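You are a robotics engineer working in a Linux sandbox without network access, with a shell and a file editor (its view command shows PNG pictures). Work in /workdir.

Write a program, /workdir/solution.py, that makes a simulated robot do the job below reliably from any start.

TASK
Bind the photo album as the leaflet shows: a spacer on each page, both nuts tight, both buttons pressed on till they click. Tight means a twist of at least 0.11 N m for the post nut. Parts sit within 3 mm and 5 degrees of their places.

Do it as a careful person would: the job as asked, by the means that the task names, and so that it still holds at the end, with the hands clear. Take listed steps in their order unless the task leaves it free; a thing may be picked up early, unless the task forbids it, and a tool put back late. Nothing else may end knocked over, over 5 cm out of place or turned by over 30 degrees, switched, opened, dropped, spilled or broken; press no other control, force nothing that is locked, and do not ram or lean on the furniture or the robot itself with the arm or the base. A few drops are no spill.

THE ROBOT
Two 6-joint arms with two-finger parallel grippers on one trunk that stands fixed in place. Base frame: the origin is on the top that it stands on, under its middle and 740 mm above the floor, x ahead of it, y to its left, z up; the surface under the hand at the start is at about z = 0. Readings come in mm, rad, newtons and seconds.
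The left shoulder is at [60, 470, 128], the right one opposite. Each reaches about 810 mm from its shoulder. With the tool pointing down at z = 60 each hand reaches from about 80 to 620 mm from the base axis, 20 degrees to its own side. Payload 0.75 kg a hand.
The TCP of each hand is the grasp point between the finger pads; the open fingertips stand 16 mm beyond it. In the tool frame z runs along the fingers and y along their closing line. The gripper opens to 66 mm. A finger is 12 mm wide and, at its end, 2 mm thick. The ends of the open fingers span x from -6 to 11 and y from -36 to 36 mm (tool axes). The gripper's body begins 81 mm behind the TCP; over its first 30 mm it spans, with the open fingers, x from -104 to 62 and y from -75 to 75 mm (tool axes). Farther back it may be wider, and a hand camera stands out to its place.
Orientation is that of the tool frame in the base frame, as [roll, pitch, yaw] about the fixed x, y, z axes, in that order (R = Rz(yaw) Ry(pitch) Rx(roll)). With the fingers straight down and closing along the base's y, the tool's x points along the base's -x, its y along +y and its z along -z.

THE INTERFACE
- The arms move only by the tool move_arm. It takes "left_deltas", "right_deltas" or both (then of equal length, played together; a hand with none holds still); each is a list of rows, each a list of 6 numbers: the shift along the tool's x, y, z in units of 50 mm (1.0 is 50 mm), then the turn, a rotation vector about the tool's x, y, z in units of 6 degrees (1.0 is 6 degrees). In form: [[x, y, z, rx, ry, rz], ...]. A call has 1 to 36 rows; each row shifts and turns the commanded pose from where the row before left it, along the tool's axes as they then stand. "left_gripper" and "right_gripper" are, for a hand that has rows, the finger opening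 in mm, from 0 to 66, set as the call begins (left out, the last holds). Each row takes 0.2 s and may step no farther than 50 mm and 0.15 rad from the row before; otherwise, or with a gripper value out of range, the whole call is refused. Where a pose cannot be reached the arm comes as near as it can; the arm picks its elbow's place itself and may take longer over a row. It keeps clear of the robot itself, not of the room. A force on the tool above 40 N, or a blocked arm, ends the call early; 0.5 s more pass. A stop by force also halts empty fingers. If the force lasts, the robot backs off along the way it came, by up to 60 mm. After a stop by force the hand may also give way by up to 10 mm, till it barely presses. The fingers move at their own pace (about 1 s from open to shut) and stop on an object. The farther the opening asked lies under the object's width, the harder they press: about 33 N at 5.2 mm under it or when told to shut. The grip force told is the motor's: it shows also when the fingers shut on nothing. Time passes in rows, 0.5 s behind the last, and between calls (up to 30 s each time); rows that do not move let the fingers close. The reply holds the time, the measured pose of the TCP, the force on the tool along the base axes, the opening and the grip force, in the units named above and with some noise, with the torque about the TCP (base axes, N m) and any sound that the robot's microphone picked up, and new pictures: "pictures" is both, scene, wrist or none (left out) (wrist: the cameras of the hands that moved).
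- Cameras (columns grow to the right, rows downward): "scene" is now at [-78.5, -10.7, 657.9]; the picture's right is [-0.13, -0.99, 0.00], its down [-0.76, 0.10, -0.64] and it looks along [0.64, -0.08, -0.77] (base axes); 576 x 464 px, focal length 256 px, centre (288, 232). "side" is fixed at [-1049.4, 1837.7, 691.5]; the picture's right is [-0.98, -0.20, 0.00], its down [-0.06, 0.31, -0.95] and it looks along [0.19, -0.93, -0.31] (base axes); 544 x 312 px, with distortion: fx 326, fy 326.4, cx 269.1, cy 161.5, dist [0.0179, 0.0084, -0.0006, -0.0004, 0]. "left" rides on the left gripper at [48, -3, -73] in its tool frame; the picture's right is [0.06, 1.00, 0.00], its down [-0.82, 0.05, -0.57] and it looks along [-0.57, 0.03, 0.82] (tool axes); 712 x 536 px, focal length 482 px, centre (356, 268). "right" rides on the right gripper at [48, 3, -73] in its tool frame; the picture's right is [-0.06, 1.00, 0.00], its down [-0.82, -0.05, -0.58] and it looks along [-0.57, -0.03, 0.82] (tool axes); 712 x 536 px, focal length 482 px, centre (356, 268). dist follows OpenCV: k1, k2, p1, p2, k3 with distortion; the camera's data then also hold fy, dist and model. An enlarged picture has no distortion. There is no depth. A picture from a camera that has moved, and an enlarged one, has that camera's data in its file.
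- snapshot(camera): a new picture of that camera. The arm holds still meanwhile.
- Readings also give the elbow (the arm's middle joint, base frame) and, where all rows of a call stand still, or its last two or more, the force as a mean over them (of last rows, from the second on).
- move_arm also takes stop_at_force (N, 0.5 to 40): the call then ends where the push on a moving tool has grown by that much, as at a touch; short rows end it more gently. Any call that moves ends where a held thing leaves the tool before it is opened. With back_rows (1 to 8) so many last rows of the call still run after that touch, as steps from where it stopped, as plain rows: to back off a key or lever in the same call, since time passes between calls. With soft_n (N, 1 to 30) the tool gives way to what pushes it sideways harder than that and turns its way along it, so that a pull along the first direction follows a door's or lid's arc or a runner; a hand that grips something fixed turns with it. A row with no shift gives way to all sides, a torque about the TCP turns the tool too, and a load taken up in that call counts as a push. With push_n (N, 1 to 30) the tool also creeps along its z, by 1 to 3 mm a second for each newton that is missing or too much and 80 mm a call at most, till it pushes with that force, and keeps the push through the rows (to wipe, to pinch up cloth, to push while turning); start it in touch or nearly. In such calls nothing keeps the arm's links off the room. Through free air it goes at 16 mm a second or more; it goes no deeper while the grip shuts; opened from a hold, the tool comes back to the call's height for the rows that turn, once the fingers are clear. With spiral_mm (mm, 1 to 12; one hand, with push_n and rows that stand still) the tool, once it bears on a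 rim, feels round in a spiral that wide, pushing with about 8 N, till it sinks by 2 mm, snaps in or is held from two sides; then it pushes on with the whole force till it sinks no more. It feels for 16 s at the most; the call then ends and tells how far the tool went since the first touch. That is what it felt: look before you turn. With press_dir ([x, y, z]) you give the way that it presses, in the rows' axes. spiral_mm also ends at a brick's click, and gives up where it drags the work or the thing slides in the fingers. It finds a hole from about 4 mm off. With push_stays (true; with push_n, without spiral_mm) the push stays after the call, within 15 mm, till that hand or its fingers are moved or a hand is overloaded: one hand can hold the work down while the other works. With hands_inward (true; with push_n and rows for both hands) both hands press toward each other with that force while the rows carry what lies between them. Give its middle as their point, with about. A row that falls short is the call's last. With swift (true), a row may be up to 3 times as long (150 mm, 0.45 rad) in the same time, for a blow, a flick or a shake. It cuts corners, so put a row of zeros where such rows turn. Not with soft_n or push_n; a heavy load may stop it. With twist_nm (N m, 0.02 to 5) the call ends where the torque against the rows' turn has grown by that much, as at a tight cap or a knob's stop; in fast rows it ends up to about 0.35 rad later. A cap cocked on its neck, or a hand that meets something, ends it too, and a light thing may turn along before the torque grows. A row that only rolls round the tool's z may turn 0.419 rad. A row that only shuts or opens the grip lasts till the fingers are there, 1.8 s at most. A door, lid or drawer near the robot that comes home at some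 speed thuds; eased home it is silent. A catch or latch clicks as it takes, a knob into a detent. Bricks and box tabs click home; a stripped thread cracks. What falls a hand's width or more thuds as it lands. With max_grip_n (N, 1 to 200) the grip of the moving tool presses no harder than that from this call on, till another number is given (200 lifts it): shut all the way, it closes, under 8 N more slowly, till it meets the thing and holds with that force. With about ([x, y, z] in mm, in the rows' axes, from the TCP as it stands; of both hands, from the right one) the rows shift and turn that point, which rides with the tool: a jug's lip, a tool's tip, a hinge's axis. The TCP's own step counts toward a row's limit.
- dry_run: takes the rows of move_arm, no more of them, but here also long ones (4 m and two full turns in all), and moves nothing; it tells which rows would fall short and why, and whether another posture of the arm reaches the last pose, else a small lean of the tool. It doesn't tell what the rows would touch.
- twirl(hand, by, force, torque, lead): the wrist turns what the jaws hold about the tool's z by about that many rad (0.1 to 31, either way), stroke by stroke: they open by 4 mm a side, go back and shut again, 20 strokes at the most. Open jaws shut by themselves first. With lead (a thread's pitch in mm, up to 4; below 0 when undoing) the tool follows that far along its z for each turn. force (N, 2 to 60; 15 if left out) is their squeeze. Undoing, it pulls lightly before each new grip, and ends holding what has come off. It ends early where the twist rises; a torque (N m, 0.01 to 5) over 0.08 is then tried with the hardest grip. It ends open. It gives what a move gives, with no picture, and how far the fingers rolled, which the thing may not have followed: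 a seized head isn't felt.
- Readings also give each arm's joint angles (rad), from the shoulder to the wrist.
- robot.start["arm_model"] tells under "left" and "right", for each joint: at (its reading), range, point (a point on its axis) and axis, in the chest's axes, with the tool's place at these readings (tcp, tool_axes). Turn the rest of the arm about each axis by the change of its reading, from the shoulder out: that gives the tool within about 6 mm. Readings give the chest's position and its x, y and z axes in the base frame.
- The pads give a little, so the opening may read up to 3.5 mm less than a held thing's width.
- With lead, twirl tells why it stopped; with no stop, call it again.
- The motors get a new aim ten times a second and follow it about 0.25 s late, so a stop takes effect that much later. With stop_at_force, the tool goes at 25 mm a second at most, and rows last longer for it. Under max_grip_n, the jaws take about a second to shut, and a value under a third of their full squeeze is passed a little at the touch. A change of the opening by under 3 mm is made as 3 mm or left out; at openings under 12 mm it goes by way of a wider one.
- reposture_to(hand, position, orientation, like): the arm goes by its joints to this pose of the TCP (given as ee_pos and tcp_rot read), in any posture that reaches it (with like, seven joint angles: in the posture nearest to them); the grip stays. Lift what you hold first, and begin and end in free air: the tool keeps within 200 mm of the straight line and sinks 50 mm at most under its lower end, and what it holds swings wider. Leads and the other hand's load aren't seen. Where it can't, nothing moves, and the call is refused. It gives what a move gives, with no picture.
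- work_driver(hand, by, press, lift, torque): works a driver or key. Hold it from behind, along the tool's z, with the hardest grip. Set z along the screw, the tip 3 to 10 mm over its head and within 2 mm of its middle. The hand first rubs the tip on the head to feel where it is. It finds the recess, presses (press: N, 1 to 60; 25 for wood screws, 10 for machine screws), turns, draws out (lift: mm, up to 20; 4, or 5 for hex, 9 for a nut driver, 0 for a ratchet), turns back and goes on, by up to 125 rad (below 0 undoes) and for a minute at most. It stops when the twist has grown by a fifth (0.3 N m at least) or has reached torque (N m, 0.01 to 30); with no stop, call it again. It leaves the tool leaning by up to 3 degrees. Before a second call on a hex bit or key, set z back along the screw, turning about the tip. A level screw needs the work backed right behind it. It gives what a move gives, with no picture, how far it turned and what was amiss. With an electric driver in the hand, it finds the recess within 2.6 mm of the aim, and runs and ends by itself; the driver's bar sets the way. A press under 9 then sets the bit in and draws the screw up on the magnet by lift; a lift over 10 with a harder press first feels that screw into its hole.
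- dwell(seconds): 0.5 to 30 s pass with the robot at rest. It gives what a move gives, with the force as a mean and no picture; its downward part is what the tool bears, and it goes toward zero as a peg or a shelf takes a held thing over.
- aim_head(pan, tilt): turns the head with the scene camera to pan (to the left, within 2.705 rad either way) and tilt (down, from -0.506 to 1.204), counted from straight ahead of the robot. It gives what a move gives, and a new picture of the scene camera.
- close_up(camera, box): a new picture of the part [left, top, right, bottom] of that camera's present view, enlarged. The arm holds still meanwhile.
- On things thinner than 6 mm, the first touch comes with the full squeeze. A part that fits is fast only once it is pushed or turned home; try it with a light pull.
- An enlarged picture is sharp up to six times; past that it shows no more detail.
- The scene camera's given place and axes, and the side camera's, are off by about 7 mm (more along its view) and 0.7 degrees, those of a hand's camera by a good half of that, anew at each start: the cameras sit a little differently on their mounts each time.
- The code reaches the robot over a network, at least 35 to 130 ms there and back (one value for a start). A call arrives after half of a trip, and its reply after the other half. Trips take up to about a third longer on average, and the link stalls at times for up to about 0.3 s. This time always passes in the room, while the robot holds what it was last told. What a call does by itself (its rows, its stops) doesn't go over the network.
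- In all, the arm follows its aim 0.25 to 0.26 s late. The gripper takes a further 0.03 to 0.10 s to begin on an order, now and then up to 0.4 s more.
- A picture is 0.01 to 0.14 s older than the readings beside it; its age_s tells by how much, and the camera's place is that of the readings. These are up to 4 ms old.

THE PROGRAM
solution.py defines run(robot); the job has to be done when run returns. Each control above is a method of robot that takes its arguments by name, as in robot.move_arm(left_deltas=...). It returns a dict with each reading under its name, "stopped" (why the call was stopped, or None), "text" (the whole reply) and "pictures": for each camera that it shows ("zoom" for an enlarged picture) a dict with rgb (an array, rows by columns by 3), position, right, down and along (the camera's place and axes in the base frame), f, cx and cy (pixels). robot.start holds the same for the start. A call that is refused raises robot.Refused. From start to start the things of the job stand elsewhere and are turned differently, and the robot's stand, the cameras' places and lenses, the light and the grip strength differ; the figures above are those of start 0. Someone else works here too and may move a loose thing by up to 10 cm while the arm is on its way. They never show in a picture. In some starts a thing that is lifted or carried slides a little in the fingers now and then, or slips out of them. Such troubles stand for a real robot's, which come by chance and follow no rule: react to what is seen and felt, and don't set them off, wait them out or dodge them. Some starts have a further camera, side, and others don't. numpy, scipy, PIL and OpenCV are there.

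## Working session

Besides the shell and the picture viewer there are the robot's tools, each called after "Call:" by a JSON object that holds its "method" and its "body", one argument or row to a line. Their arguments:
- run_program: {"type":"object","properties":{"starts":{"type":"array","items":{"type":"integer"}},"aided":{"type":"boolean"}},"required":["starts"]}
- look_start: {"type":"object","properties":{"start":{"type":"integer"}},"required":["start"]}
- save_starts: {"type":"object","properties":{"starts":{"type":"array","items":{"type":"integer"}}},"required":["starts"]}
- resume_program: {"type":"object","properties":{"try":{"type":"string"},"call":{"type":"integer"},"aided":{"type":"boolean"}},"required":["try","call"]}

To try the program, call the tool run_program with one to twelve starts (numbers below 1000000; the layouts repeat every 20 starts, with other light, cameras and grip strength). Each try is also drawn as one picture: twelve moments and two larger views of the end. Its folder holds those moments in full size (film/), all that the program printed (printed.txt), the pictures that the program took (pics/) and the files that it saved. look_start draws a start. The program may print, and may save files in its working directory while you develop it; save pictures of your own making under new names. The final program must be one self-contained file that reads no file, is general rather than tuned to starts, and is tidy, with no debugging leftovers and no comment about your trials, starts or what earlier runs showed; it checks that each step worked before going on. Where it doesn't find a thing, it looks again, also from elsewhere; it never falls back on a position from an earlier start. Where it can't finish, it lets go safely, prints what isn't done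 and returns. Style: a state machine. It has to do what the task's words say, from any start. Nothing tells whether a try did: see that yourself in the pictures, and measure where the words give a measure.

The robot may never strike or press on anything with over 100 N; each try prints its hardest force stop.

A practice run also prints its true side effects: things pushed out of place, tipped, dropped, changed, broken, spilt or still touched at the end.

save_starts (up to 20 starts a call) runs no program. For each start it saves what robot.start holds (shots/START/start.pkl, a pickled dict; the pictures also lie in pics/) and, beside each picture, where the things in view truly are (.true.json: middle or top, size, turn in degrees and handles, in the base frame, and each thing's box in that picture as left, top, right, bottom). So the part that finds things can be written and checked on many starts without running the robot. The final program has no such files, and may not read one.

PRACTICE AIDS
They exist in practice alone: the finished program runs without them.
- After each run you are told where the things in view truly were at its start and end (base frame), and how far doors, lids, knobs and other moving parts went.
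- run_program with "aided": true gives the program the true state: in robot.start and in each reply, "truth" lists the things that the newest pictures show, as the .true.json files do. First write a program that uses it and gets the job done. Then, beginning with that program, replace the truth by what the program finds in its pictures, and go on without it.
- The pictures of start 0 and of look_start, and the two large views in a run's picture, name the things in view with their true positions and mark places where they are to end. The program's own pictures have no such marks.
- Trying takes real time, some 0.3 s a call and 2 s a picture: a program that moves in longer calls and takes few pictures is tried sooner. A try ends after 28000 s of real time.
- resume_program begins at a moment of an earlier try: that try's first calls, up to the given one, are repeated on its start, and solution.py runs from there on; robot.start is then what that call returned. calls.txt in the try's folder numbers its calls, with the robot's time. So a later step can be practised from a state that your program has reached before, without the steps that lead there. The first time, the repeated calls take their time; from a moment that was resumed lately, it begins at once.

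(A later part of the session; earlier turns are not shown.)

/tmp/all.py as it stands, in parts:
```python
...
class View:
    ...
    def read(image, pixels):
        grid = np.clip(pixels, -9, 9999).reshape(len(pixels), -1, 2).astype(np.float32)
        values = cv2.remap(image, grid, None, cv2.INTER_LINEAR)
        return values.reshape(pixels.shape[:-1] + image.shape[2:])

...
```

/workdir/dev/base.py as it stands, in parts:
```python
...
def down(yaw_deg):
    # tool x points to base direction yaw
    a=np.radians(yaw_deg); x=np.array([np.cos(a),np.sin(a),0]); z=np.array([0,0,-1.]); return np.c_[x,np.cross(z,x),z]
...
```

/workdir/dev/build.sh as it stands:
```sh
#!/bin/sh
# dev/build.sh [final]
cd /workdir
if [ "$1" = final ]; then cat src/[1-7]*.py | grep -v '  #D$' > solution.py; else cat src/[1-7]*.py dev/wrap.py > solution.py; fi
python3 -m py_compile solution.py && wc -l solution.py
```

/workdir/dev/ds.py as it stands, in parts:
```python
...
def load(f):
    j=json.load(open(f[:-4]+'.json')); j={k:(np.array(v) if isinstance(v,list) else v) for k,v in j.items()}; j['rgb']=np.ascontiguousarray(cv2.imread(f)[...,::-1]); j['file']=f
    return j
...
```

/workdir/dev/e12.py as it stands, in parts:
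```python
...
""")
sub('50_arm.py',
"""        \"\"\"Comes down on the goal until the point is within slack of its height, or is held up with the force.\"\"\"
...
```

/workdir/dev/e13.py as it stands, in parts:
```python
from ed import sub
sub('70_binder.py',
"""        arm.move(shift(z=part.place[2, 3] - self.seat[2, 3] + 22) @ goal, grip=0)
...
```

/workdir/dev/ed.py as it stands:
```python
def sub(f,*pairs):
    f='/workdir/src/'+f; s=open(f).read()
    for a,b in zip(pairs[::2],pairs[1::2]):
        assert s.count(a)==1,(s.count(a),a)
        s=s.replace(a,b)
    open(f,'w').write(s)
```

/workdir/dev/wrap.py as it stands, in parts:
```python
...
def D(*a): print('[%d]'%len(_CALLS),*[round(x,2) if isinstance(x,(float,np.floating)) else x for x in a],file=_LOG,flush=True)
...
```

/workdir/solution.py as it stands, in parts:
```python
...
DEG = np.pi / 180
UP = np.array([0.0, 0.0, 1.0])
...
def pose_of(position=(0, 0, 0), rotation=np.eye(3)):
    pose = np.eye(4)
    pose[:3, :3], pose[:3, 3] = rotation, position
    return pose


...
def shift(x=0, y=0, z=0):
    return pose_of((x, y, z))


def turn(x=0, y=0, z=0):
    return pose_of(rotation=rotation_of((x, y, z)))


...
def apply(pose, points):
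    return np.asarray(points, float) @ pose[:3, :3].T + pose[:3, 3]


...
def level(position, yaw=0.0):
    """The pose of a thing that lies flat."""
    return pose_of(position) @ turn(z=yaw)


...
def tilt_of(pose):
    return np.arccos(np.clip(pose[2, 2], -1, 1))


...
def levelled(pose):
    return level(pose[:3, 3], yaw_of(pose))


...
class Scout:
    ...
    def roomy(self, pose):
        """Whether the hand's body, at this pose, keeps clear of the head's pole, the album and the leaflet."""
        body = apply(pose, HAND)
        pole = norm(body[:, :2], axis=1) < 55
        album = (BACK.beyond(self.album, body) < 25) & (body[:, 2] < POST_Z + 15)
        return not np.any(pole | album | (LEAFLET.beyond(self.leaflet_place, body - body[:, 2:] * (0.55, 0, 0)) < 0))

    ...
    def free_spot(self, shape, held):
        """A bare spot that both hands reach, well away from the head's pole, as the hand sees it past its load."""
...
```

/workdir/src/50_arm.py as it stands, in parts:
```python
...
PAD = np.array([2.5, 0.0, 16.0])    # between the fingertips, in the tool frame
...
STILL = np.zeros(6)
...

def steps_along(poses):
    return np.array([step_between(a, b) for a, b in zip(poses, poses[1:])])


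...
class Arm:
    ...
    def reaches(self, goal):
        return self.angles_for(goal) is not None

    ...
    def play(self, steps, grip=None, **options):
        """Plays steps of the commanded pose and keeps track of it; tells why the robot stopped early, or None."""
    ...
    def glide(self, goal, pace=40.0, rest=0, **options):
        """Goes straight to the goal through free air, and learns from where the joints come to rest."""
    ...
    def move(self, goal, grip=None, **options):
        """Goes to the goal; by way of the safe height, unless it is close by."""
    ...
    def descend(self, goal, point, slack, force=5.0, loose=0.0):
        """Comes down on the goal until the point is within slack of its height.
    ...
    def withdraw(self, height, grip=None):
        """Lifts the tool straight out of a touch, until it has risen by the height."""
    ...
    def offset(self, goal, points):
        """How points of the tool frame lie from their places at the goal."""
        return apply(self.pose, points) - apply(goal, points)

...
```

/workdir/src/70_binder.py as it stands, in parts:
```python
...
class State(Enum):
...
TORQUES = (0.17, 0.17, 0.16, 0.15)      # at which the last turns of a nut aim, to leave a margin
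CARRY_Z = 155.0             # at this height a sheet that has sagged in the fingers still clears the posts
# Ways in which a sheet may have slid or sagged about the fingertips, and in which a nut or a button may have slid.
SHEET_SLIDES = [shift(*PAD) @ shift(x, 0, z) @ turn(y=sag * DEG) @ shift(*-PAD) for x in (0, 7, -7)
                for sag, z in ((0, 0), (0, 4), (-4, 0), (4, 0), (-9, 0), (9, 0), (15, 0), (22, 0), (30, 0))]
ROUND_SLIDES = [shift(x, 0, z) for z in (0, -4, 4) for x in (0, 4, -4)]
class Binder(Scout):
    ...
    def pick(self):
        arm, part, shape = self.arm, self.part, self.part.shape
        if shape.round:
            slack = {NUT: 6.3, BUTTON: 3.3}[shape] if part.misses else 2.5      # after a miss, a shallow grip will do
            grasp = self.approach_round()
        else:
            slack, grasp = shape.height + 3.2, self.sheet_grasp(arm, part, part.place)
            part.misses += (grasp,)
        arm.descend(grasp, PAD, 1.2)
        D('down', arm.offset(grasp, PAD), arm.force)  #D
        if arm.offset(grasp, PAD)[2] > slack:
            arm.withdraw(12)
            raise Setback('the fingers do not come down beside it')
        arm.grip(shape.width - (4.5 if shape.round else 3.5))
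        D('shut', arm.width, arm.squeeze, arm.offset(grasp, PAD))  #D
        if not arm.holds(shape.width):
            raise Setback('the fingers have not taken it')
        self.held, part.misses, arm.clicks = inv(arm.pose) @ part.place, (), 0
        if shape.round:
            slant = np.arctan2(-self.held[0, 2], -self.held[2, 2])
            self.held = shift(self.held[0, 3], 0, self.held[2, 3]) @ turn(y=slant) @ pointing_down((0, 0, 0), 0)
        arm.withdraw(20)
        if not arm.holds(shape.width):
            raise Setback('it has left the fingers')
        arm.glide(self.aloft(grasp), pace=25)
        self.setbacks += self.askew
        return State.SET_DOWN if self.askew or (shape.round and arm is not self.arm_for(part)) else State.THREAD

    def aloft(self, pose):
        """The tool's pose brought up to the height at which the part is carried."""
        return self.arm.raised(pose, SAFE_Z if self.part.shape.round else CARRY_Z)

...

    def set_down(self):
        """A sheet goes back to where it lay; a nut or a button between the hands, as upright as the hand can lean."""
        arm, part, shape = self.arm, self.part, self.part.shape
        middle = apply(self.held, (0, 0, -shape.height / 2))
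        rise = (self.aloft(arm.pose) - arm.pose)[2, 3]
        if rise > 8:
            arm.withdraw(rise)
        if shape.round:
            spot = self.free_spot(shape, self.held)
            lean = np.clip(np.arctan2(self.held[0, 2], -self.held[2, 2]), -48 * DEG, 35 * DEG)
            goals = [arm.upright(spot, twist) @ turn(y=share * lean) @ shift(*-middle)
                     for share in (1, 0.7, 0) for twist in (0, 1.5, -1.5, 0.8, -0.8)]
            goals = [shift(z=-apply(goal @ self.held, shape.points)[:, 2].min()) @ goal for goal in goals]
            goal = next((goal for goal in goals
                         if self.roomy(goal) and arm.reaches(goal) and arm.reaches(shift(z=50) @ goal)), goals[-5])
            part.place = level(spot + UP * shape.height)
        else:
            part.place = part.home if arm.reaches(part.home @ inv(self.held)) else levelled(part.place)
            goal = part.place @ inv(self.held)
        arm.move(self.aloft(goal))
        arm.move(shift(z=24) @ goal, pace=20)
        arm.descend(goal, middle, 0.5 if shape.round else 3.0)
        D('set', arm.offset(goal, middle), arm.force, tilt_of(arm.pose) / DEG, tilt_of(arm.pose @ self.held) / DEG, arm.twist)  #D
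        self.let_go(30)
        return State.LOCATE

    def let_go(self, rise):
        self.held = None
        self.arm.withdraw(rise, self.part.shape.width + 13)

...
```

View /workdir/v/a.png

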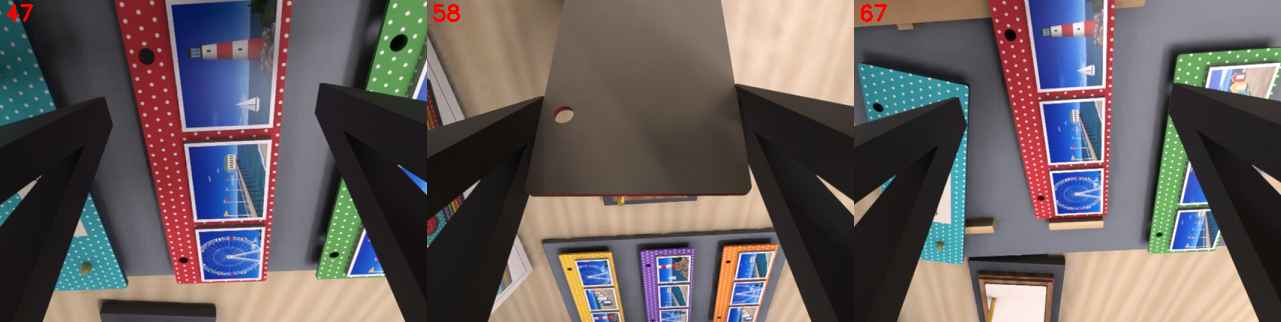

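```bash
cd /workdir; cat > dev/c9.py <<'EOF'
# sheets in the air: when do they slide / get lost
import pickle,glob,re,sys,numpy as np
n=0
for run in sys.argv[1:]:
  for d in sorted(glob.glob('/workdir/runs/%s_start*'%run)):
    try: C=pickle.load(open(d+'/calls.pkl','rb')); L=open(d+'/dbg.txt').read().split('\n')
    except: continue
    name=None
    for i,l in enumerate(L):
        m=re.match(r'\[(\d+)\] == PICK (.*) clock',l)
        if m: name=m[2]
        m=re.match(r'\[(\d+)\] shut',l)
        if not m or 'nut' in name or 'button' in name: continue
        a=int(m[1]); hand=[x[:-7] for x in C[a-1][1] if x.endswith('_deltas')][0]
        j=i+1
        while not re.search(r'== (LOWER|LOCATE|CHECK|FINISH)|holes',L[j]): j+=1
        b=int(re.match(r'\[(\d+)',L[j])[1]); n+=1
        nm='spacer' if 'spacer' in name else 'front cover' if 'cover' in name else 'album page'
        seq=[]
        for k in range(a-1,b):
            r=C[k][2]
            if hand+'_ee_pos' not in r: continue
            p=np.array(r[hand+'_ee_pos']); T=[t for t in r.get('truth') or [] if nm in t['name'] and t.get('centre')]
            if not T: continue
            t=min(T,key=lambda t:np.linalg.norm(np.array(t['centre'])-p)); dd=np.array(t['centre'])-p
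            seq.append((k+1,r['clock']-C[a-1][2]['clock'],p[2],dd[2],t.get('tilt') or 0,r[hand+'_gripper_force']))
        if len(seq)<2: continue
        s=np.array(seq); t0=s[0,4]; tl=np.abs(s[:,4]-t0)
        if (tl[:6]>4).any() or (np.abs(s[:6,3]-s[0,3])>5).any():
            print(d[-11:],name[4:14],a,' | '.join('t%.1f z%.0f dz%.0f a%d F%.0f'%tuple(x[1:]) for x in s[1:6]))
print(n)
EOF
python3 dev/c9.py 025 027 032 033 034
```

```text
025_start27 spacer on  246 t1.1 z47 dz-9 a0 F16 | t3.0 z109 dz-32 a17 F16 | t6.6 z99 dz-31 a18 F16 | t8.0 z87 dz-27 a14 F16 | t10.0 z101 dz-31 a18 F16
025_start33 spacer on  135 t2.1 z52 dz-34 a0 F0 | t3.8 z79 dz-61 a0 F0
025_start33 spacer on  310 t1.9 z51 dz-33 a0 F0 | t3.7 z77 dz-59 a0 F0
025_start35 spacer on  249 t1.2 z49 dz-9 a0 F20 | t2.6 z112 dz-10 a1 F20 | t6.2 z103 dz-13 a5 F20 | t7.4 z86 dz-13 a4 F20 | t8.6 z83 dz-9 a0 F20
027_start48 red page 54 t1.1 z53 dz-7 a1 F13 | t2.4 z108 dz-6 a1 F13 | t4.8 z98 dz-9 a4 F13 | t6.2 z81 dz-9 a5 F13 | t7.7 z82 dz-5 a0 F12
027_start51 purple pag 281 t2.1 z50 dz-31 a0 F0 | t3.9 z77 dz-58 a0 F0
027_start51 front cove 343 t2.1 z51 dz-30 a0 F0 | t3.9 z76 dz-55 a0 F0
027_start53 spacer on  82 t1.2 z51 dz-9 a0 F14 | t3.1 z107 dz-89 a0 F0 | t4.9 z136 dz-118 a0 F0
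027_start53 spacer on  94 t1.2 z49 dz-9 a0 F14 | t2.5 z109 dz-46 a34 F0 | t5.3 z104 dz-85 a167 F0 | t7.1 z129 dz-110 a167 F0
027_start53 spacer on  112 t1.2 z60 dz-15 a177 F14 | t2.2 z108 dz-16 a176 F14 | t5.0 z104 dz-9 a169 F15 | t6.2 z86 dz-8 a168 F14 | t10.8 z110 dz-12 a177 F14
027_start53 front cove 395 t1.2 z49 dz-7 a0 F13 | t2.4 z106 dz-6 a0 F13 | t4.6 z108 dz-7 a0 F13 | t6.0 z90 dz-12 a5 F13 | t7.4 z87 dz-8 a0 F13
032_start37 purple pag 274 t1.2 z51 dz-7 a0 F13 | t3.0 z108 dz-89 a0 F0 | t4.9 z133 dz-114 a0 F0
032_start38 yellow pag 164 t1.1 z53 dz-10 a0 F14 | t3.0 z111 dz-92 a0 F0 | t4.5 z136 dz-117 a0 F0
032_start38 spacer on  303 t1.1 z50 dz-11 a0 F16 | t2.5 z112 dz-13 a2 F15 | t6.1 z106 dz-18 a4 F15 | t7.3 z85 dz-17 a4 F15 | t8.5 z91 dz-15 a0 F15
032_start38 front cove 352 t1.2 z51 dz-7 a0 F14 | t2.8 z105 dz-84 a0 F0 | t4.6 z130 dz-109 a0 F0
032_start41 spacer on  82 t1.2 z51 dz-12 a0 F16 | t3.0 z112 dz-41 a30 F19 | t6.6 z109 dz-42 a32 F18 | t8.0 z94 dz-36 a25 F19 | t9.5 z100 dz-36 a25 F20
032_start41 spacer on  155 t1.2 z52 dz-10 a1 F19 | t2.6 z112 dz-10 a1 F19 | t6.0 z105 dz-16 a6 F19 | t7.4 z90 dz-20 a9 F19 | t11.3 z113 dz28 a49 F20
032_start41 spacer on  176 t1.2 z51 dz-10 a0 F19 | t2.6 z112 dz-10 a1 F19 | t6.0 z103 dz-15 a5 F19 | t7.4 z89 dz-15 a4 F19 | t9.2 z86 dz-11 a0 F19
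032_start48 spacer on  81 t1.3 z50 dz-8 a0 F13 | t3.1 z108 dz-90 a0 F0 | t4.9 z136 dz-118 a0 F0
032_start48 spacer on  206 t2.1 z52 dz-34 a0 F0 | t3.9 z78 dz-60 a0 F0
032_start48 purple pag 297 t1.2 z51 dz-10 a0 F12 | t2.4 z111 dz-10 a1 F12 | t4.6 z101 dz-15 a4 F13 | t6.1 z93 dz-15 a4 F12 | t7.3 z88 dz-12 a0 F13
032_start48 spacer on  334 t1.3 z51 dz-12 a0 F14 | t2.7 z112 dz-11 a1 F13 | t6.4 z108 dz-18 a4 F14 | t7.6 z92 dz-17 a3 F13 | t8.9 z89 dz-15 a0 F14
032_start51 orange pag 112 t1.4 z50 dz-31 a0 F0 | t3.2 z75 dz-56 a0 F0
033_start34 spacer on  259 t1.2 z53 dz-10 a0 F16 | t3.5 z157 dz-137 a2 F0 | t5.3 z185 dz-165 a2 F0
033_start41 purple pag 271 t1.2 z52 dz-10 a0 F19 | t3.0 z156 dz-11 a1 F18 | t5.5 z155 dz-15 a5 F19 | t6.5 z155 dz-15 a5 F19 | t7.6 z110 dz-12 a0 F18
033_start41 front cove 325 t1.2 z56 dz-7 a1 F19 | t2.8 z152 dz-12 a5 F18 | t5.0 z149 dz-12 a5 F18 | t5.9 z149 dz-12 a5 F19 | t7.0 z105 dz-7 a0 F19
033_start62 red page 54 t1.2 z52 dz-8 a1 F8 | t3.0 z154 dz-8 a1 F8 | t5.2 z152 dz-13 a5 F8 | t6.1 z152 dz-13 a5 F9 | t7.2 z104 dz-9 a1 F8
033_start62 spacer on  317 t1.2 z50 dz-10 a0 F10 | t3.3 z143 dz-125 a0 F0 | t5.1 z169 dz-151 a0 F0
033_start62 spacer on  329 t1.2 z49 dz-9 a0 F9 | t2.9 z154 dz-12 a3 F9 | t6.3 z147 dz-17 a8 F10 | t7.3 z148 dz-17 a8 F9 | t8.4 z103 dz-13 a3 F9
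033_start67 spacer on  87 t2.1 z52 dz-34 a0 F0 | t3.9 z78 dz-60 a0 F0
033_start69 spacer on  136 t1.1 z53 dz-25 a13 F0 | t2.9 z79 dz-61 a0 F0
033_start69 spacer on  314 t1.1 z54 dz-14 a1 F1 | t2.9 z83 dz-65 a0 F0
033_start69 spacer on  325 t1.1 z52 dz-10 a1 F21 | t2.9 z153 dz-9 a1 F21 | t6.6 z131 dz-15 a1 F21 | t7.6 z129 dz-9 a1 F21 | t8.5 z96 dz-9 a1 F21
033_start73 spacer on  83 t1.2 z49 dz-10 a0 F17 | t3.1 z153 dz-10 a1 F18 | t6.5 z145 dz-3 a1 F17 | t7.5 z148 dz-8 a1 F18 | t9.3 z96 dz-9 a1 F18
033_start79 orange pag 114 t1.3 z50 dz-8 a0 F16 | t3.8 z156 dz-136 a0 F0 | t5.6 z182 dz-163 a0 F0
034_start83 red page 54 t1.2 z53 dz-9 a1 F17 | t3.0 z151 dz-60 a50 F0 | t5.5 z151 dz-59 a119 F17 | t6.5 z152 dz-60 a119 F17 | t10.7 z157 dz-61 a66 F16
034_start83 red page 75 t1.3 z54 dz-13 a5 F19 | t3.1 z154 dz-13 a4 F18 | t5.5 z150 dz-10 a3 F18 | t6.5 z150 dz-10 a3 F18 | t7.6 z104 dz-8 a1 F18
034_start83 green page 259 t1.2 z48 dz-9 a1 F19 | t3.5 z154 dz-135 a0 F0 | t5.3 z180 dz-161 a0 F0
034_start85 spacer on  203 t1.1 z51 dz-9 a0 F12 | t2.9 z154 dz-8 a1 F12 | t6.5 z150 dz-15 a2 F12 | t7.5 z151 dz-9 a1 F13 | t8.7 z102 dz-6 a0 F12
034_start85 spacer on  313 t1.1 z48 dz-8 a0 F12 | t2.9 z154 dz-8 a1 F12 | t6.3 z153 dz-23 a2 F12 | t7.3 z150 dz-10 a1 F12 | t8.3 z102 dz2 a1 F12
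034_start86 spacer on  319 t1.8 z49 dz-14 a0 F0 | t2.6 z54 dz-19 a0 F0
034_start91 yellow pag 173 t1.2 z48 dz-8 a0 F12 | t3.0 z151 dz-8 a1 F13 | t5.4 z154 dz-12 a5 F12 | t6.4 z154 dz-11 a5 F13 | t7.5 z104 dz-8 a0 F13
034_start91 spacer on  314 t1.2 z50 dz-10 a0 F14 | t3.0 z156 dz-9 a2 F14 | t6.6 z158 dz-16 a5 F14 | t7.6 z158 dz-16 a5 F14 | t8.7 z108 dz-14 a1 F14
034_start92 spacer on  197 t1.2 z52 dz-10 a0 F11 | t3.0 z156 dz-9 a1 F11 | t6.5 z121 dz-1 a2 F12 | t7.5 z124 dz-10 a1 F11 | t8.3 z99 dz-11 a1 F11
034_start92 spacer on  312 t1.2 z49 dz-8 a0 F11 | t2.9 z154 dz-8 a1 F11 | t6.4 z130 dz1 a2 F12 | t7.4 z130 dz-9 a1 F11 | t8.3 z101 dz-17 a2 F11
034_start94 spacer on  83 t1.2 z50 dz-10 a1 F13 | t3.0 z154 dz-9 a1 F13 | t6.4 z152 dz-17 a8 F13 | t7.4 z152 dz-17 a8 F13 | t8.7 z105 dz-11 a1 F13
034_start94 front cove 339 t1.1 z53 dz-6 a1 F12 | t2.9 z152 dz-7 a0 F12 | t5.3 z155 dz-11 a5 F12 | t6.2 z156 dz-12 a5 F12 | t7.3 z107 dz-7 a0 F12
034_start96 spacer on  206 t1.2 z52 dz-11 a1 F13 | t3.0 z155 dz-11 a1 F13 | t6.7 z153 dz-19 a1 F13 | t7.7 z155 dz-12 a1 F12 | t8.9 z106 dz-8 a1 F13
034_start96 green page 235 t2.0 z49 dz-30 a0 F0 | t3.8 z75 dz-56 a0 F0
034_start96 spacer on  276 t1.2 z52 dz-11 a0 F11 | t3.0 z159 dz-11 a1 F11 | t6.7 z142 dz-17 a2 F11 | t7.7 z144 dz-12 a1 F12 | t8.7 z106 dz-12 a1 F12
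034_start98 orange pag 113 t2.0 z54 dz-35 a0 F0 | t3.8 z82 dz-62 a0 F0
034_start98 spacer on  214 t1.3 z50 dz-10 a0 F13 | t3.1 z154 dz-10 a0 F14 | t6.7 z151 dz-20 a2 F13 | t7.7 z152 dz-12 a1 F13 | t9.6 z107 dz-5 a1 F14
034_start98 green page 244 t2.1 z52 dz-33 a0 F0 | t3.9 z79 dz-60 a0 F0
034_start98 spacer on  283 t1.2 z49 dz-10 a0 F13 | t3.0 z155 dz-10 a1 F13 | t6.7 z145 dz-24 a2 F13 | t7.7 z145 dz-13 a1 F13 | t8.7 z107 dz-10 a0 F13
034_start98 spacer on  335 t1.3 z53 dz-11 a1 F13 | t3.1 z154 dz-10 a1 F13 | t6.8 z145 dz-28 a6 F13 | t7.8 z145 dz-18 a4 F13 | t8.9 z110 dz-7 a1 F13
682
```

```bash
cd /workdir; cat dev/drill.py; cat dev/wrap.py
```

```text
class Drill(Binder):
    """development only: lets round parts fall and recovers them"""
    rng = np.random.default_rng()
    drops = 0

    def survey(self):
        self.sweep()
        for p in self.todo[:11]:
            self.vacated += [(p.shape, q) for q in self.swept_places(p)[:1]]
        self.todo = [self.todo[14], self.todo[11]]
        return State.LOCATE

    def locate(self):
        state = super().locate()
        T = [t for t in self.robot.last.get('truth') or [] if self.part.name.split()[-1] in t['name']]
        if self.part.place is not None:
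            t = min(T, key=lambda t: norm(t['centre'] - self.part.place[:3, 3]), default={})
            D('TRUE', self.part.name, state.name, 'mine %.0f' % (tilt_of(self.part.place) / DEG), t.get('tilt'), t.get('centre'))
        if state is State.FINISH and len(self.todo) > 1:
            self.todo.pop(0); self.drops = self.setbacks = 0
            return State.LOCATE
        return state

    def thread(self):
        arm, part = self.arm, self.part
        D('UPRIGHT', part.name, 'setbacks', self.setbacks)
        self.setbacks = 0
        if self.drops == DROPS:
            goal = arm.upright((150, arm.side * 250, 12))
            arm.move(arm.raised(goal)); arm.move(shift(z=24) @ goal); arm.descend(goal, PAD, 0.5); self.let_go(30)
            part.seat = inv(self.album) @ level((150, arm.side * 250, 12)); self.mounted.append(self.todo.pop(0)); self.drops = 0
            return State.LOCATE if self.todo else State.FINISH
        self.drops += 1
        lean = self.rng.uniform(100, 135) * DEG
        spot = np.array([170, arm.side * 60, 150.])
        tw = -arm.side * 1.5
        tw = max((1.5, -1.5), key=lambda tw: apply(arm.upright(spot, tw) @ turn(y=-lean), (0, 0, -200))[0])
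        arm.move(arm.upright(spot + (0, 0, 20), tw))
        goals = [arm.upright(spot + (0, 0, dz), tw) @ turn(y=-lean * k) for k in (1, .9, .8, .7) for dz in (0, 25, 50)]
        goal = next(g for g in goals if arm.reaches(g) and self.roomy(g) and apply(g, HAND)[:, 2].min() > 45)
        arm.glide(goal, pace=20)
        D('DROP', part.name, tilt_of(arm.pose) / DEG, arm.pose[:3, 3])
        arm.grip(50)
        arm.glide(arm.upright(spot + (0, 0, 20), tw))
        return State.RECOVER


DROPS = 3


def run(robot):
    Drill(robot).run()

# ---- development wrapper
import pickle as _pk, traceback as _tb, time as _time
np.set_printoptions(precision=2,suppress=True,linewidth=220)
_LOG=open('dbg.txt','w'); _CALLS=[]
def D(*a): print('[%d]'%len(_CALLS),*[round(x,2) if isinstance(x,(float,np.floating)) else x for x in a],file=_LOG,flush=True)
def fmt(s): return np.r_[s[:3],np.degrees(s[3:])]
class _Spy:
    def __init__(s,r): s._r=r; s.start=r.start; s.Refused=r.Refused; s.last=r.start
    def __getattr__(s,n):
        f=getattr(s._r,n)
        def g(**k):
            r=f(**k); s.last=r
            _CALLS.append((n,k,{a:b for a,b in r.items() if a!='pictures'}))
            odd={a:b for a,b in r.items() if not a.startswith(('left','right','chest','head')) and a not in('clock','text','pictures','truth') and b is not None}
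            if odd: D('  reply',n,odd)
            return r
        return g
_run=run
def run(robot):
    try: _run(_Spy(robot))
    except Exception: D(_tb.format_exc()); print(_tb.format_exc()[-700:])
    finally: _pk.dump(_CALLS,open('calls.pkl','wb'))
```

```bash
cd /workdir; cat > dev/e14.py <<'EOF'
from ed import sub
import re
s=open('/workdir/src/70_binder.py').read()
a=s.index('    def set_down(self):'); b=s.index('    def let_go(self, rise):')
new='''    def bring_between(self):
        """Brings a nut or a button over a spot between the hands, as upright as the hand can lean; gives the goal."""
        arm, shape = self.arm, self.part.shape
        spot, middle = self.free_spot(shape, self.held), apply(self.held, (0, 0, -shape.height / 2))
        lean = np.clip(np.arctan2(self.held[0, 2], -self.held[2, 2]), -48 * DEG, 35 * DEG)
        goals = [arm.upright(spot, twist) @ turn(y=share * lean) @ shift(*-middle)
                 for share in (1, 0.7, 0) for twist in (0, 1.5, -1.5, 0.8, -0.8)]
        goals = [shift(z=-apply(goal @ self.held, shape.points)[:, 2].min()) @ goal for goal in goals]
        goal = next((goal for goal in goals
                     if self.roomy(goal) and arm.reaches(goal) and arm.reaches(shift(z=50) @ goal)), goals[-5])
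        self.part.place = level(spot + UP * shape.height)
        arm.move(self.aloft(goal))
        arm.move(shift(z=24) @ goal, pace=20)
        return goal

    def bring_back(self):
        """Brings a sheet over the place where it lay; gives the goal.

        The hand comes down in an arc about the place of the sheet's far end, so that this end lands there
        however far it hangs down.
        """
        arm, part, arc = self.arm, self.part, []
        part.place = part.home if arm.reaches(part.home @ inv(self.held)) else levelled(part.place)
        goal = part.place @ inv(self.held)
        span = (part.place[:3, 3] - apply(goal, PAD)) * (1, 1, 0)
        span *= 1 + part.shape.length / 2 / norm(span)
        for angle in np.linspace(75, 10, 5) * DEG:
            upright = pose_of(span * (1 - np.cos(angle)) + UP * norm(span) * np.sin(angle)) @ goal
            poses = [upright @ about_pads(turn(y=share * (10 * DEG - angle))) for share in (0.8, 0.55, 0.3, 0)]
            arc += [pose for pose in poses if arm.reaches(pose)][:1]
        for pose in [self.aloft(arc[0] if arc else goal)] + arc:
            arm.glide(pose, pace=20)
        return goal

    def set_down(self):
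        arm, shape = self.arm, self.part.shape
        rise = (self.aloft(arm.pose) - arm.pose)[2, 3]
        if rise > 12:
            arm.withdraw(rise)
        goal, slack = (self.bring_between(), 0.5) if shape.round else (self.bring_back(), 3.0)
        arm.descend(goal, apply(self.held, (0, 0, -shape.height / 2)), slack)
        D('set', arm.offset(goal, PAD), arm.force, tilt_of(arm.pose) / DEG, tilt_of(arm.pose @ self.held) / DEG, arm.twist)  #D
        self.let_go(30)
        return State.LOCATE

'''
open('/workdir/src/70_binder.py','w').write(s[:a]+new+s[b:])
sub('70_binder.py',
"""CARRY_Z = 155.0             # at this height a sheet that has sagged in the fingers still clears the posts
""",
"""CARRY_Z = 175.0             # from this height a sheet that hangs down in the fingers still clears the racks
""",
"""SHEET_SLIDES = [shift(*PAD) @ shift(x, 0, z) @ turn(y=sag * DEG) @ shift(*-PAD) for x in (0, 7, -7)
""",
"""SHEET_SLIDES = [about_pads(shift(x, 0, z) @ turn(y=sag * DEG)) for x in (0, 7, -7)
""",
"""        arm.glide(self.aloft(grasp), pace=25)
""",
"""        arm.glide(self.aloft(grasp), pace=25)
        if not shape.round:
            self.inspect_held()
""")
sub('50_arm.py',
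"""def steps_along(poses):""",
"""def about_pads(motion):
    \"\"\"The motion, in the tool frame, made about the point between the fingertips.\"\"\"
    return shift(*PAD) @ motion @ shift(*-PAD)


def steps_along(poses):""")
EOF
cd dev && python3 e14.py && cd .. && cat > dev/drill2.py <<'EOF'


class Drill(Binder):
    """development only: lets sheets sag in the fingers"""
    rng = np.random.default_rng()
    done_for = None

    def inspect_held(self, goal=None):
        arm, part = self.arm, self.part
        if self.done_for is not part and not part.shape.round:
            self.done_for = part
            top = arm.pose
            for lean in self.rng.permutation([45, 30, 30, 15, 0, -15, -30, -40]):
                g = shift(z=12) @ top @ about_pads(turn(y=lean * DEG))
                if arm.reaches(g):
                    break
            arm.glide(g)
            arm.play([STILL] * 8, 0, max_grip_n=1)
            arm.play([STILL] * 3, part.shape.width - 3.5, max_grip_n=200)
            arm.glide(top)
            T = [t for t in self.robot.last.get('truth') or [] if t.get('centre') and norm(t['centre'] - top[:3, 3]) < 95]
            D('SAG', lean, arm.width, arm.squeeze, [(t['name'], t.get('tilt')) for t in T])
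        return super().inspect_held(goal)

    def check(self):
        state = super().check()
        return State.FINISH if len(self.mounted) >= 8 else state


def run(robot):
    Drill(robot).run()
EOF
dev/build.sh; export OMP_NUM_THREADS=1; timeout 500 python3 dev/mock.py 0.05 | tail -8; cat src/[1-7]*.py dev/drill2.py dev/wrap.py > solution.py; awk 'length>120 && !/  #D$/ {print FILENAME": "FNR}' src/*.py
```

```text
1688 solution.py
the left nut, tighten: it still runs free
The album is bound.
644 880.6000000000433
```

Call:
{"method": "run_program", "body": {
  "starts": [100,101,106,115],
  "aided": true
}}

```text
start 100: the program ran to its end; ended at 520 s after 319 calls; force stops 0; side effects: none; picture: runs/035_start100/film.png
truly, at the start (base frame, mm): album page middle [352.0, -279.0, 19.0], turned -89.0 degrees; spacer strip middle [405.0, 392.0, 18.0], turned 0.0 degrees; album page middle [270.0, 222.0, 19.0], turned -90.0 degrees; spacer strip middle [405.0, 362.0, 18.0], turned 0.0 degrees; album page middle [450.0, 222.0, 19.0], turned -90.0 degrees; spacer strip middle [405.0, 332.0, 18.0], turned 0.0 degrees; album page middle [262.0, -280.0, 19.0], turned -89.0 degrees; spacer strip middle [398.0, -395.0, 18.0], turned 1.0 degrees; album page middle [360.0, 222.0, 19.0], turned -90.0 degrees; spacer strip middle [398.0, -437.0, 18.0], turned 1.0 degrees; front cover middle [442.0, -279.0, 21.0], turned -89.0 degrees; post nut middle [292.0, 370.0, 14.0], turned -90.0 degrees; post nut middle [163.0, 148.0, 7.0], turned -20.0 degrees; snap button middle [305.0, -477.0, 6.0], turned -11.0 degrees; snap button middle [173.0, -208.0, 6.0], turned -5.0 degrees; right page board middle [352.0, -327.0, 8.0], turned -89.0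 degrees
truly, at the end (base frame, mm): album page middle [375.0, -29.0, 24.0], turned -90.0 degrees; spacer strip middle [398.0, -29.0, 25.0], turned -90.0 degrees; album page middle [376.0, -29.0, 29.0], turned -90.0 degrees; spacer strip middle [398.0, -29.0, 30.0], turned -90.0 degrees; album page middle [376.0, -29.0, 34.0], turned -90.0 degrees; spacer strip middle [397.0, -29.0, 35.0], turned -90.0 degrees; album page middle [376.0, -30.0, 39.0], turned -90.0 degrees; spacer strip middle [397.0, -30.0, 40.0], turned 90.0 degrees; album page middle [360.0, 222.0, 19.0], turned -90.0 degrees; spacer strip middle [398.0, -437.0, 18.0], turned 1.0 degrees; front cover middle [442.0, -279.0, 21.0], turned -89.0 degrees; post nut middle [292.0, 370.0, 14.0], turned -90.0 degrees; post nut middle [163.0, 148.0, 7.0], turned -20.0 degrees; snap button middle [305.0, -477.0, 6.0], turned -11.0 degrees; snap button middle [173.0, -208.0, 6.0], turned -5.0 degrees; right page board middle [352.0, -327.0, 8.0], turned -89.0 degrees
Not done: the purple page, the spacer on the purple page, the front cover, the left nut, the right nut, the red button, the yellow button.

start 101: the program ran to its end; ended at 516 s after 310 calls; force stops 0; side effects: none; picture: runs/035_start101/film.png
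truly, at the start (base frame, mm): album page middle [306.0, -205.0, 19.0], turned -87.0 degrees; spacer strip middle [359.0, 467.0, 18.0], turned 0.0 degrees; album page middle [225.0, 297.0, 19.0], turned -90.0 degrees; spacer strip middle [359.0, 437.0, 18.0], turned 0.0 degrees; album page middle [405.0, 298.0, 19.0], turned -90.0 degrees; spacer strip middle [359.0, 407.0, 18.0], turned 0.0 degrees; album page middle [217.0, -210.0, 19.0], turned -87.0 degrees; spacer strip middle [357.0, -319.0, 18.0], turned 3.0 degrees; album page middle [315.0, 297.0, 19.0], turned -90.0 degrees; spacer strip middle [360.0, -361.0, 18.0], turned 3.0 degrees; front cover middle [396.0, -200.0, 21.0], turned -87.0 degrees; post nut middle [246.0, 445.0, 14.0], turned -90.0 degrees; post nut middle [34.0, 226.0, 7.0], turned 50.0 degrees; snap button middle [248.0, -348.0, 13.0], turned -87.0 degrees; snap button middle [60.0, -181.0, 6.0], turned 9.0 degrees; back cover middle [325.0, 20.0, 39.0], turned -90.0 degrees
truly, at the end (base frame, mm): album page middle [326.0, 20.0, 24.0], turned -90.0 degrees; spacer strip middle [347.0, 21.0, 30.0], turned -90.0 degrees; album page middle [326.0, 21.0, 29.0], turned -90.0 degrees; spacer strip middle [348.0, 20.0, 35.0], turned -90.0 degrees; album page middle [326.0, 20.0, 34.0], turned -90.0 degrees; spacer strip middle [347.0, 20.0, 25.0], turned -90.0 degrees; album page middle [325.0, 20.0, 39.0], turned -90.0 degrees; spacer strip middle [348.0, 20.0, 40.0], turned 90.0 degrees; album page middle [315.0, 297.0, 19.0], turned -90.0 degrees; spacer strip middle [360.0, -361.0, 18.0], turned 3.0 degrees; front cover middle [396.0, -200.0, 21.0], turned -87.0 degrees; post nut middle [246.0, 445.0, 14.0], turned -90.0 degrees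; post nut middle [34.0, 226.0, 7.0], turned 50.0 degrees; snap button middle [248.0, -348.0, 13.0], turned -87.0 degrees; snap button middle [60.0, -181.0, 6.0], turned 9.0 degrees; left page board middle [314.0, 345.0, 8.0], turned -90.0 degrees
Not done: the purple page, the spacer on the purple page, the front cover, the left nut, the right nut, the red button, the yellow button.

start 106: the program ran to its end; ended at 512 s after 313 calls; force stops 0; side effects: none; picture: runs/035_start106/film.png
truly, at the start (base frame, mm): album page middle [305.0, -258.0, 19.0], turned -86.0 degrees; spacer strip middle [355.0, 442.0, 18.0], turned 0.0 degrees; album page middle [220.0, 272.0, 19.0], turned -90.0 degrees; spacer strip middle [355.0, 412.0, 18.0], turned 0.0 degrees; album page middle [400.0, 272.0, 19.0], turned -90.0 degrees; spacer strip middle [355.0, 382.0, 18.0], turned 0.0 degrees; album page middle [215.0, -264.0, 19.0], turned -86.0 degrees; spacer strip middle [357.0, -371.0, 18.0], turned 4.0 degrees; album page middle [310.0, 272.0, 19.0], turned -90.0 degrees; spacer strip middle [360.0, -413.0, 18.0], turned 4.0 degrees; front cover middle [395.0, -253.0, 21.0], turned -86.0 degrees; post nut middle [243.0, 443.0, 14.0], turned 73.0 degrees; post nut middle [158.0, 366.0, 7.0], turned 56.0 degrees; snap button middle [248.0, -402.0, 13.0], turned -86.0 degrees; snap button middle [108.0, -173.0, 6.0], turned 85.0 degrees; back cover middle [325.0, 20.0, 39.0], turned -90.0 degrees
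truly, at the end (base frame, mm): album page middle [326.0, 20.0, 24.0], turned -90.0 degrees; spacer strip middle [355.0, 442.0, 18.0], turned 0.0 degrees; album page middle [326.0, 21.0, 29.0], turned -90.0 degrees; spacer strip middle [348.0, 20.0, 25.0], turned -90.0 degrees; album page middle [325.0, 21.0, 34.0], turned -90.0 degrees; spacer strip middle [348.0, 21.0, 30.0], turned -90.0 degrees; album page middle [326.0, 21.0, 39.0], turned -90.0 degrees; spacer strip middle [348.0, 21.0, 35.0], turned 90.0 degrees; album page middle [310.0, 272.0, 19.0], turned -90.0 degrees; spacer strip middle [347.0, 20.0, 40.0], turned 90.0 degrees; front cover middle [395.0, -253.0, 21.0], turned -86.0 degrees; post nut middle [243.0, 443.0, 14.0], turned 73.0 degrees; post nut middle [158.0, 366.0, 7.0], turned 56.0 degrees; snap button middle [248.0, -402.0, 13.0], turned -86.0 degrees; snap button middle [108.0, -173.0, 6.0], turned 85.0 degrees; left page board middle [310.0, 320.0, 8.0], turned -90.0 degrees
Not done: the purple page, the spacer on the purple page, the front cover, the left nut, the right nut, the red button, the yellow button.

start 115: the program ran to its end; ended at 540 s after 315 calls; force stops 0; side effects: none; picture: runs/035_start115/film.png
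truly, at the start (base frame, mm): album page middle [334.0, -309.0, 19.0], turned -98.0 degrees; spacer strip middle [413.0, 395.0, 18.0], turned 0.0 degrees; album page middle [278.0, 225.0, 19.0], turned -90.0 degrees; spacer strip middle [413.0, 365.0, 18.0], turned 0.0 degrees; album page middle [458.0, 225.0, 19.0], turned -90.0 degrees; spacer strip middle [413.0, 335.0, 18.0], turned 0.0 degrees; album page middle [245.0, -297.0, 19.0], turned -98.0 degrees; spacer strip middle [363.0, -430.0, 18.0], turned -8.0 degrees; album page middle [368.0, 225.0, 19.0], turned -90.0 degrees; spacer strip middle [358.0, -471.0, 18.0], turned -8.0 degrees; front cover middle [424.0, -321.0, 21.0], turned -98.0 degrees; post nut middle [300.0, 373.0, 14.0], turned -90.0 degrees; post nut middle [117.0, 207.0, 7.0], turned 150.0 degrees; snap button middle [477.0, -354.0, 9.0], turned -106.0 degrees; snap button middle [238.0, -480.0, 13.0], turned 30.0 degrees; back cover middle [375.0, -30.0, 39.0], turned -90.0 degrees
truly, at the end (base frame, mm): album page middle [376.0, -29.0, 24.0], turned -90.0 degrees; spacer strip middle [398.0, -29.0, 25.0], turned -90.0 degrees; album page middle [375.0, -30.0, 29.0], turned -90.0 degrees; spacer strip middle [398.0, -30.0, 30.0], turned -90.0 degrees; album page middle [376.0, -29.0, 34.0], turned -90.0 degrees; spacer strip middle [398.0, -29.0, 35.0], turned -90.0 degrees; album page middle [376.0, -29.0, 39.0], turned -90.0 degrees; spacer strip middle [363.0, -430.0, 18.0], turned -8.0 degrees; album page middle [368.0, 225.0, 19.0], turned -90.0 degrees; spacer strip middle [397.0, -29.0, 40.0], turned 90.0 degrees; front cover middle [424.0, -321.0, 21.0], turned -98.0 degrees; post nut middle [300.0, 373.0, 14.0],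 turned -90.0 degrees; post nut middle [117.0, 207.0, 7.0], turned 150.0 degrees; snap button middle [477.0, -354.0, 9.0], turned -106.0 degrees; snap button middle [238.0, -480.0, 13.0], turned 30.0 degrees; right page board middle [328.0, -356.0, 8.0], turned -98.0 degrees
Not done: the purple page, the spacer on the purple page, the front cover, the left nut, the right nut, the red button, the yellow button.
```

```bash
cd /workdir; grep -h -A1 "SAG" runs/035_start10[01]/dbg.txt | cut -c1-130 | head -40; python3 - <<'EOF'
import pickle
C=pickle.load(open('/workdir/runs/035_start100/calls.pkl','rb'))
for i,(n,k,r) in enumerate(C[55:62],56):
    print(i,{a:b for a,b in k.items() if 'deltas' not in a},r.get('right_gripper_width'),r.get('right_gripper_force'))
EOF
```

```text
[60] SAG -30 57.4 17.2 [('album page', 0)]
[61] held 0.92 178 0.89 [ 0.19  0.09 -0.28 -0.19  0.09 -0.21] 57.4 16.8
--
[95] SAG -15 13.1 15.8 [('spacer strip', 1)]
[96] held 0.92 72 0.78 [-0.2   0.29  0.87 -0.21 -0.83  0.2 ] 13.1 16.5
--
[132] SAG 45 57.4 16.4 [('album page', 1)]
[133] held 1.0 170 1.0 [ 0.04 -0.21  0.06  0.05 -0.01  0.48] 57.4 16.7
--
[168] SAG -40 13.4 17.2 [('spacer strip', 1)]
[169] held 0.98 78 1.0 [-0.09  0.07  0.27  0.07  0.1  -0.04] 13.4 17.1
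--
[203] SAG 15 57.4 16.5 [('album page', 1)]
[204] held 0.95 172 0.92 [ 0.03 -0.16 -0.08 -0.24  0.09 -0.22] 57.4 16.5
--
[236] SAG -30 13.4 16.6 [('spacer strip', 1)]
[237] held 0.98 79 1.0 [ 0.09 -0.03  0.17  0.58  0.1   0.09] 13.4 17.1
--
[269] SAG -40 57.3 16.0 [('album page', 0)]
[270] held 0.9 177 0.85 [ 0.11  0.09  0.08 -0.16  0.08 -0.32] 57.1 15.3
--
[302] SAG 30 13.4 16.7 [('spacer strip', 1)]
[303] held 0.86 70 0.77 [-0.32  0.59  0.3  -0.78  0.11  0.13] 13.4 17.7
--
[60] SAG 30 57.5 15.6 [('album page', 3)]
[61] held 0.93 179 0.88 [-0.13 -0.45 -4.2   0.07 -3.98 -0.47] 57.5 14.9
--
[95] SAG -40 13.4 15.7 [('spacer strip', 5)]
[96] held 0.92 76 0.96 [-0.    0.4  -4.29 -0.02  4.24  0.23] 13.4 15.1
--
[128] SAG -15 57.5 14.7 [('album page', 1)]
[129] held 0.96 159 1.0 [-0.1  -0.03 -0.12 -0.2  -0.12  0.17] 57.5 14.7
--
[161] SAG -30 13.4 15.3 [('spacer strip', 1)]
[162] held 0.85 63 0.62 [ 0.09  0.48  0.29 -0.61 -0.04 -0.01] 13.4 15.2
--
[194] SAG -15 57.5 15.6 [('album page', 1)]
[195] held 0.96 157 0.96 [-0.01 -0.46  0.05  0.13 -0.01  0.23] 57.5 15.4
--
[226] SAG 30 13.4 15.1 [('spacer strip', 1)]
56 {} 57.4 17.0
57 {} 57.4 17.4
58 {'max_grip_n': 1, 'right_gripper': 0.0} 57.9 3.4
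59 {'max_grip_n': 200, 'right_gripper': 54.5} 57.4 16.8
60 {} 57.4 17.2
61 {'pictures': 'wrist'} 57.4 16.8
62 {} 57.4 16.7
```

```bash
cd /workdir; python3 - <<'EOF'
s=open('dev/drill2.py').read()
a=s.index("            arm.play([STILL] * 8, 0"); b=s.index("            arm.glide(top)")
s=s[:a]+'''            def tilt():
                T = [t for t in self.robot.last.get('truth') or [] if t.get('centre') and norm(t['centre'] - top[:3, 3]) < 95]
                return T[0].get('tilt') or 0 if T else -99
            first = tilt()
            for under in (0.5, 0.38, 0.28, 0.2, 0.13, 0.07):
                arm.play([STILL] * 5, part.shape.width - under)
                f = arm.squeeze
                arm.play([STILL] * 2, part.shape.width - 3.6)
                D('  loosen', under, f, first, tilt())
                if abs(tilt() - first) > 25:
                    break
'''+s[b:]
s=s.replace(">= 8",">= 5")
open('dev/drill2.py','w').write(s)
EOF
cat src/[1-7]*.py dev/drill2.py dev/wrap.py > solution.py; python3 -m py_compile solution.py
```

```text
(no output)
```

Call:
{"method": "run_program", "body": {
  "starts": [100,101],
  "aided": true
}}

```text
start 100: the program ran to its end; ended at 453 s after 284 calls; force stops 0; side effects: none; picture: runs/036_start100/film.png
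truly, at the start (base frame, mm): album page middle [352.0, -279.0, 19.0], turned -89.0 degrees; spacer strip middle [405.0, 392.0, 18.0], turned 0.0 degrees; album page middle [270.0, 222.0, 19.0], turned -90.0 degrees; spacer strip middle [405.0, 362.0, 18.0], turned 0.0 degrees; album page middle [450.0, 222.0, 19.0], turned -90.0 degrees; spacer strip middle [405.0, 332.0, 18.0], turned 0.0 degrees; album page middle [262.0, -280.0, 19.0], turned -89.0 degrees; spacer strip middle [398.0, -395.0, 18.0], turned 1.0 degrees; album page middle [360.0, 222.0, 19.0], turned -90.0 degrees; spacer strip middle [398.0, -437.0, 18.0], turned 1.0 degrees; front cover middle [442.0, -279.0, 21.0], turned -89.0 degrees; post nut middle [292.0, 370.0, 14.0], turned -90.0 degrees; post nut middle [163.0, 148.0, 7.0], turned -20.0 degrees; snap button middle [305.0, -477.0, 6.0], turned -11.0 degrees; snap button middle [173.0, -208.0, 6.0], turned -5.0 degrees; right page board middle [352.0, -327.0, 8.0], turned -89.0 degrees
truly, at the end (base frame, mm): album page middle [375.0, -30.0, 24.0], turned -90.0 degrees; spacer strip middle [397.0, -30.0, 25.0], turned -90.0 degrees; album page middle [375.0, -29.0, 29.0], turned -90.0 degrees; spacer strip middle [397.0, -30.0, 30.0], turned -90.0 degrees; album page middle [375.0, -30.0, 34.0], turned -90.0 degrees; spacer strip middle [405.0, 332.0, 18.0], turned 0.0 degrees; album page middle [262.0, -280.0, 19.0], turned -89.0 degrees; spacer strip middle [398.0, -395.0, 18.0], turned 1.0 degrees; album page middle [360.0, 222.0, 19.0], turned -90.0 degrees; spacer strip middle [398.0, -437.0, 18.0], turned 1.0 degrees; front cover middle [442.0, -279.0, 21.0], turned -89.0 degrees; post nut middle [292.0, 370.0, 14.0],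 turned -90.0 degrees; post nut middle [163.0, 148.0, 7.0], turned -20.0 degrees; snap button middle [305.0, -477.0, 6.0], turned -11.0 degrees; snap button middle [173.0, -208.0, 6.0], turned -5.0 degrees; right page board middle [352.0, -327.0, 8.0], turned -89.0 degrees
the red page, pick: it has left the fingers
the spacer on the red page, pick: it has left the fingers
the orange page, pick: it has left the fingers
the spacer on the orange page, pick: it has left the fingers
the yellow page, pick: it has left the fingers
Not done: the spacer on the yellow page, the green page, the spacer on the green page, the purple page, the spacer on the purple page, the front cover, the left nut, the right nut, the red button, the yellow button.

start 101: the program ran to its end; ended at 479 s after 294 calls; force stops 0; side effects: none; picture: runs/036_start101/film.png
truly, at the start (base frame, mm): album page middle [306.0, -205.0, 19.0], turned -87.0 degrees; spacer strip middle [359.0, 467.0, 18.0], turned 0.0 degrees; album page middle [225.0, 297.0, 19.0], turned -90.0 degrees; spacer strip middle [359.0, 437.0, 18.0], turned 0.0 degrees; album page middle [405.0, 298.0, 19.0], turned -90.0 degrees; spacer strip middle [359.0, 407.0, 18.0], turned 0.0 degrees; album page middle [217.0, -210.0, 19.0], turned -87.0 degrees; spacer strip middle [357.0, -319.0, 18.0], turned 3.0 degrees; album page middle [315.0, 297.0, 19.0], turned -90.0 degrees; spacer strip middle [360.0, -361.0, 18.0], turned 3.0 degrees; front cover middle [396.0, -200.0, 21.0], turned -87.0 degrees; post nut middle [246.0, 445.0, 14.0], turned -90.0 degrees; post nut middle [34.0, 226.0, 7.0], turned 50.0 degrees; snap button middle [248.0, -348.0, 13.0], turned -87.0 degrees; snap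 button middle [60.0, -181.0, 6.0], turned 9.0 degrees; back cover middle [325.0, 20.0, 39.0], turned -90.0 degrees
truly, at the end (base frame, mm): album page middle [324.0, 20.0, 24.0], turned -89.0 degrees; spacer strip middle [346.0, 20.0, 30.0], turned -90.0 degrees; album page middle [325.0, 20.0, 29.0], turned -90.0 degrees; spacer strip middle [346.0, 21.0, 25.0], turned -90.0 degrees; album page middle [325.0, 20.0, 34.0], turned -90.0 degrees; spacer strip middle [372.0, 411.0, 18.0], turned -10.0 degrees; album page middle [217.0, -210.0, 19.0], turned -87.0 degrees; spacer strip middle [357.0, -319.0, 18.0], turned 3.0 degrees; album page middle [315.0, 297.0, 19.0], turned -90.0 degrees; spacer strip middle [360.0, -361.0, 18.0], turned 3.0 degrees; front cover middle [396.0, -200.0, 21.0], turned -87.0 degrees; post nut middle [246.0, 445.0, 14.0], turned -90.0 degrees; post nut middle [34.0, 226.0, 7.0], turned 50.0 degrees; snap button middle [248.0, -348.0, 13.0], turned -87.0 degrees; snap button middle [60.0, -181.0, 6.0], turned 9.0 degrees; left page board middle [314.0, 345.0, 8.0], turned -90.0 degrees
the red page, pick: it has left the fingers
the spacer on the red page, pick: stopped in row 6 (left hand): the held thing left the tool; the commanded pose is now the measured one
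the spacer on the red page, pick: it has left the fingers
the orange page, pick: it has left the fingers
the spacer on the orange page, pick: it has left the fingers
the yellow page, pick: it has left the fingers
Not done: the spacer on the yellow page, the green page, the spacer on the green page, the purple page, the spacer on the purple page, the front cover, the left nut, the right nut, the red button, the yellow button.
```

```bash
cd /workdir; grep -h "loosen\|SAG" runs/036_start10[01]/dbg.txt | cut -c1-130 | head -50
```

```text
[59]   loosen 0.5 0.1 30 -99
[60] SAG 30 54.1 0.1 []
[106]   loosen 0.5 0.1 15 -99
[107] SAG 15 10.2 0.1 []
[150]   loosen 0.5 0.2 30 -99
[151] SAG 30 54.1 0.0 []
[203]   loosen 0.5 0.0 30 -99
[204] SAG 30 10.4 0.0 []
[252]   loosen 0.5 0.0 15 -99
[253] SAG -15 54.1 0.0 []
[59]   loosen 0.5 0.0 29 -99
[60] SAG 30 54.0 0.0 []
[118]   loosen 0.5 0.0 32 -99
[119] SAG -30 10.6 0.0 []
[167]   loosen 0.5 0.2 0 -99
[168] SAG 0 54.0 0.1 []
[212]   loosen 0.5 0.2 38 -99
[213] SAG -40 10.6 0.0 []
[261]   loosen 0.5 0.2 29 -99
[262] SAG 30 54.0 0.3 []
```

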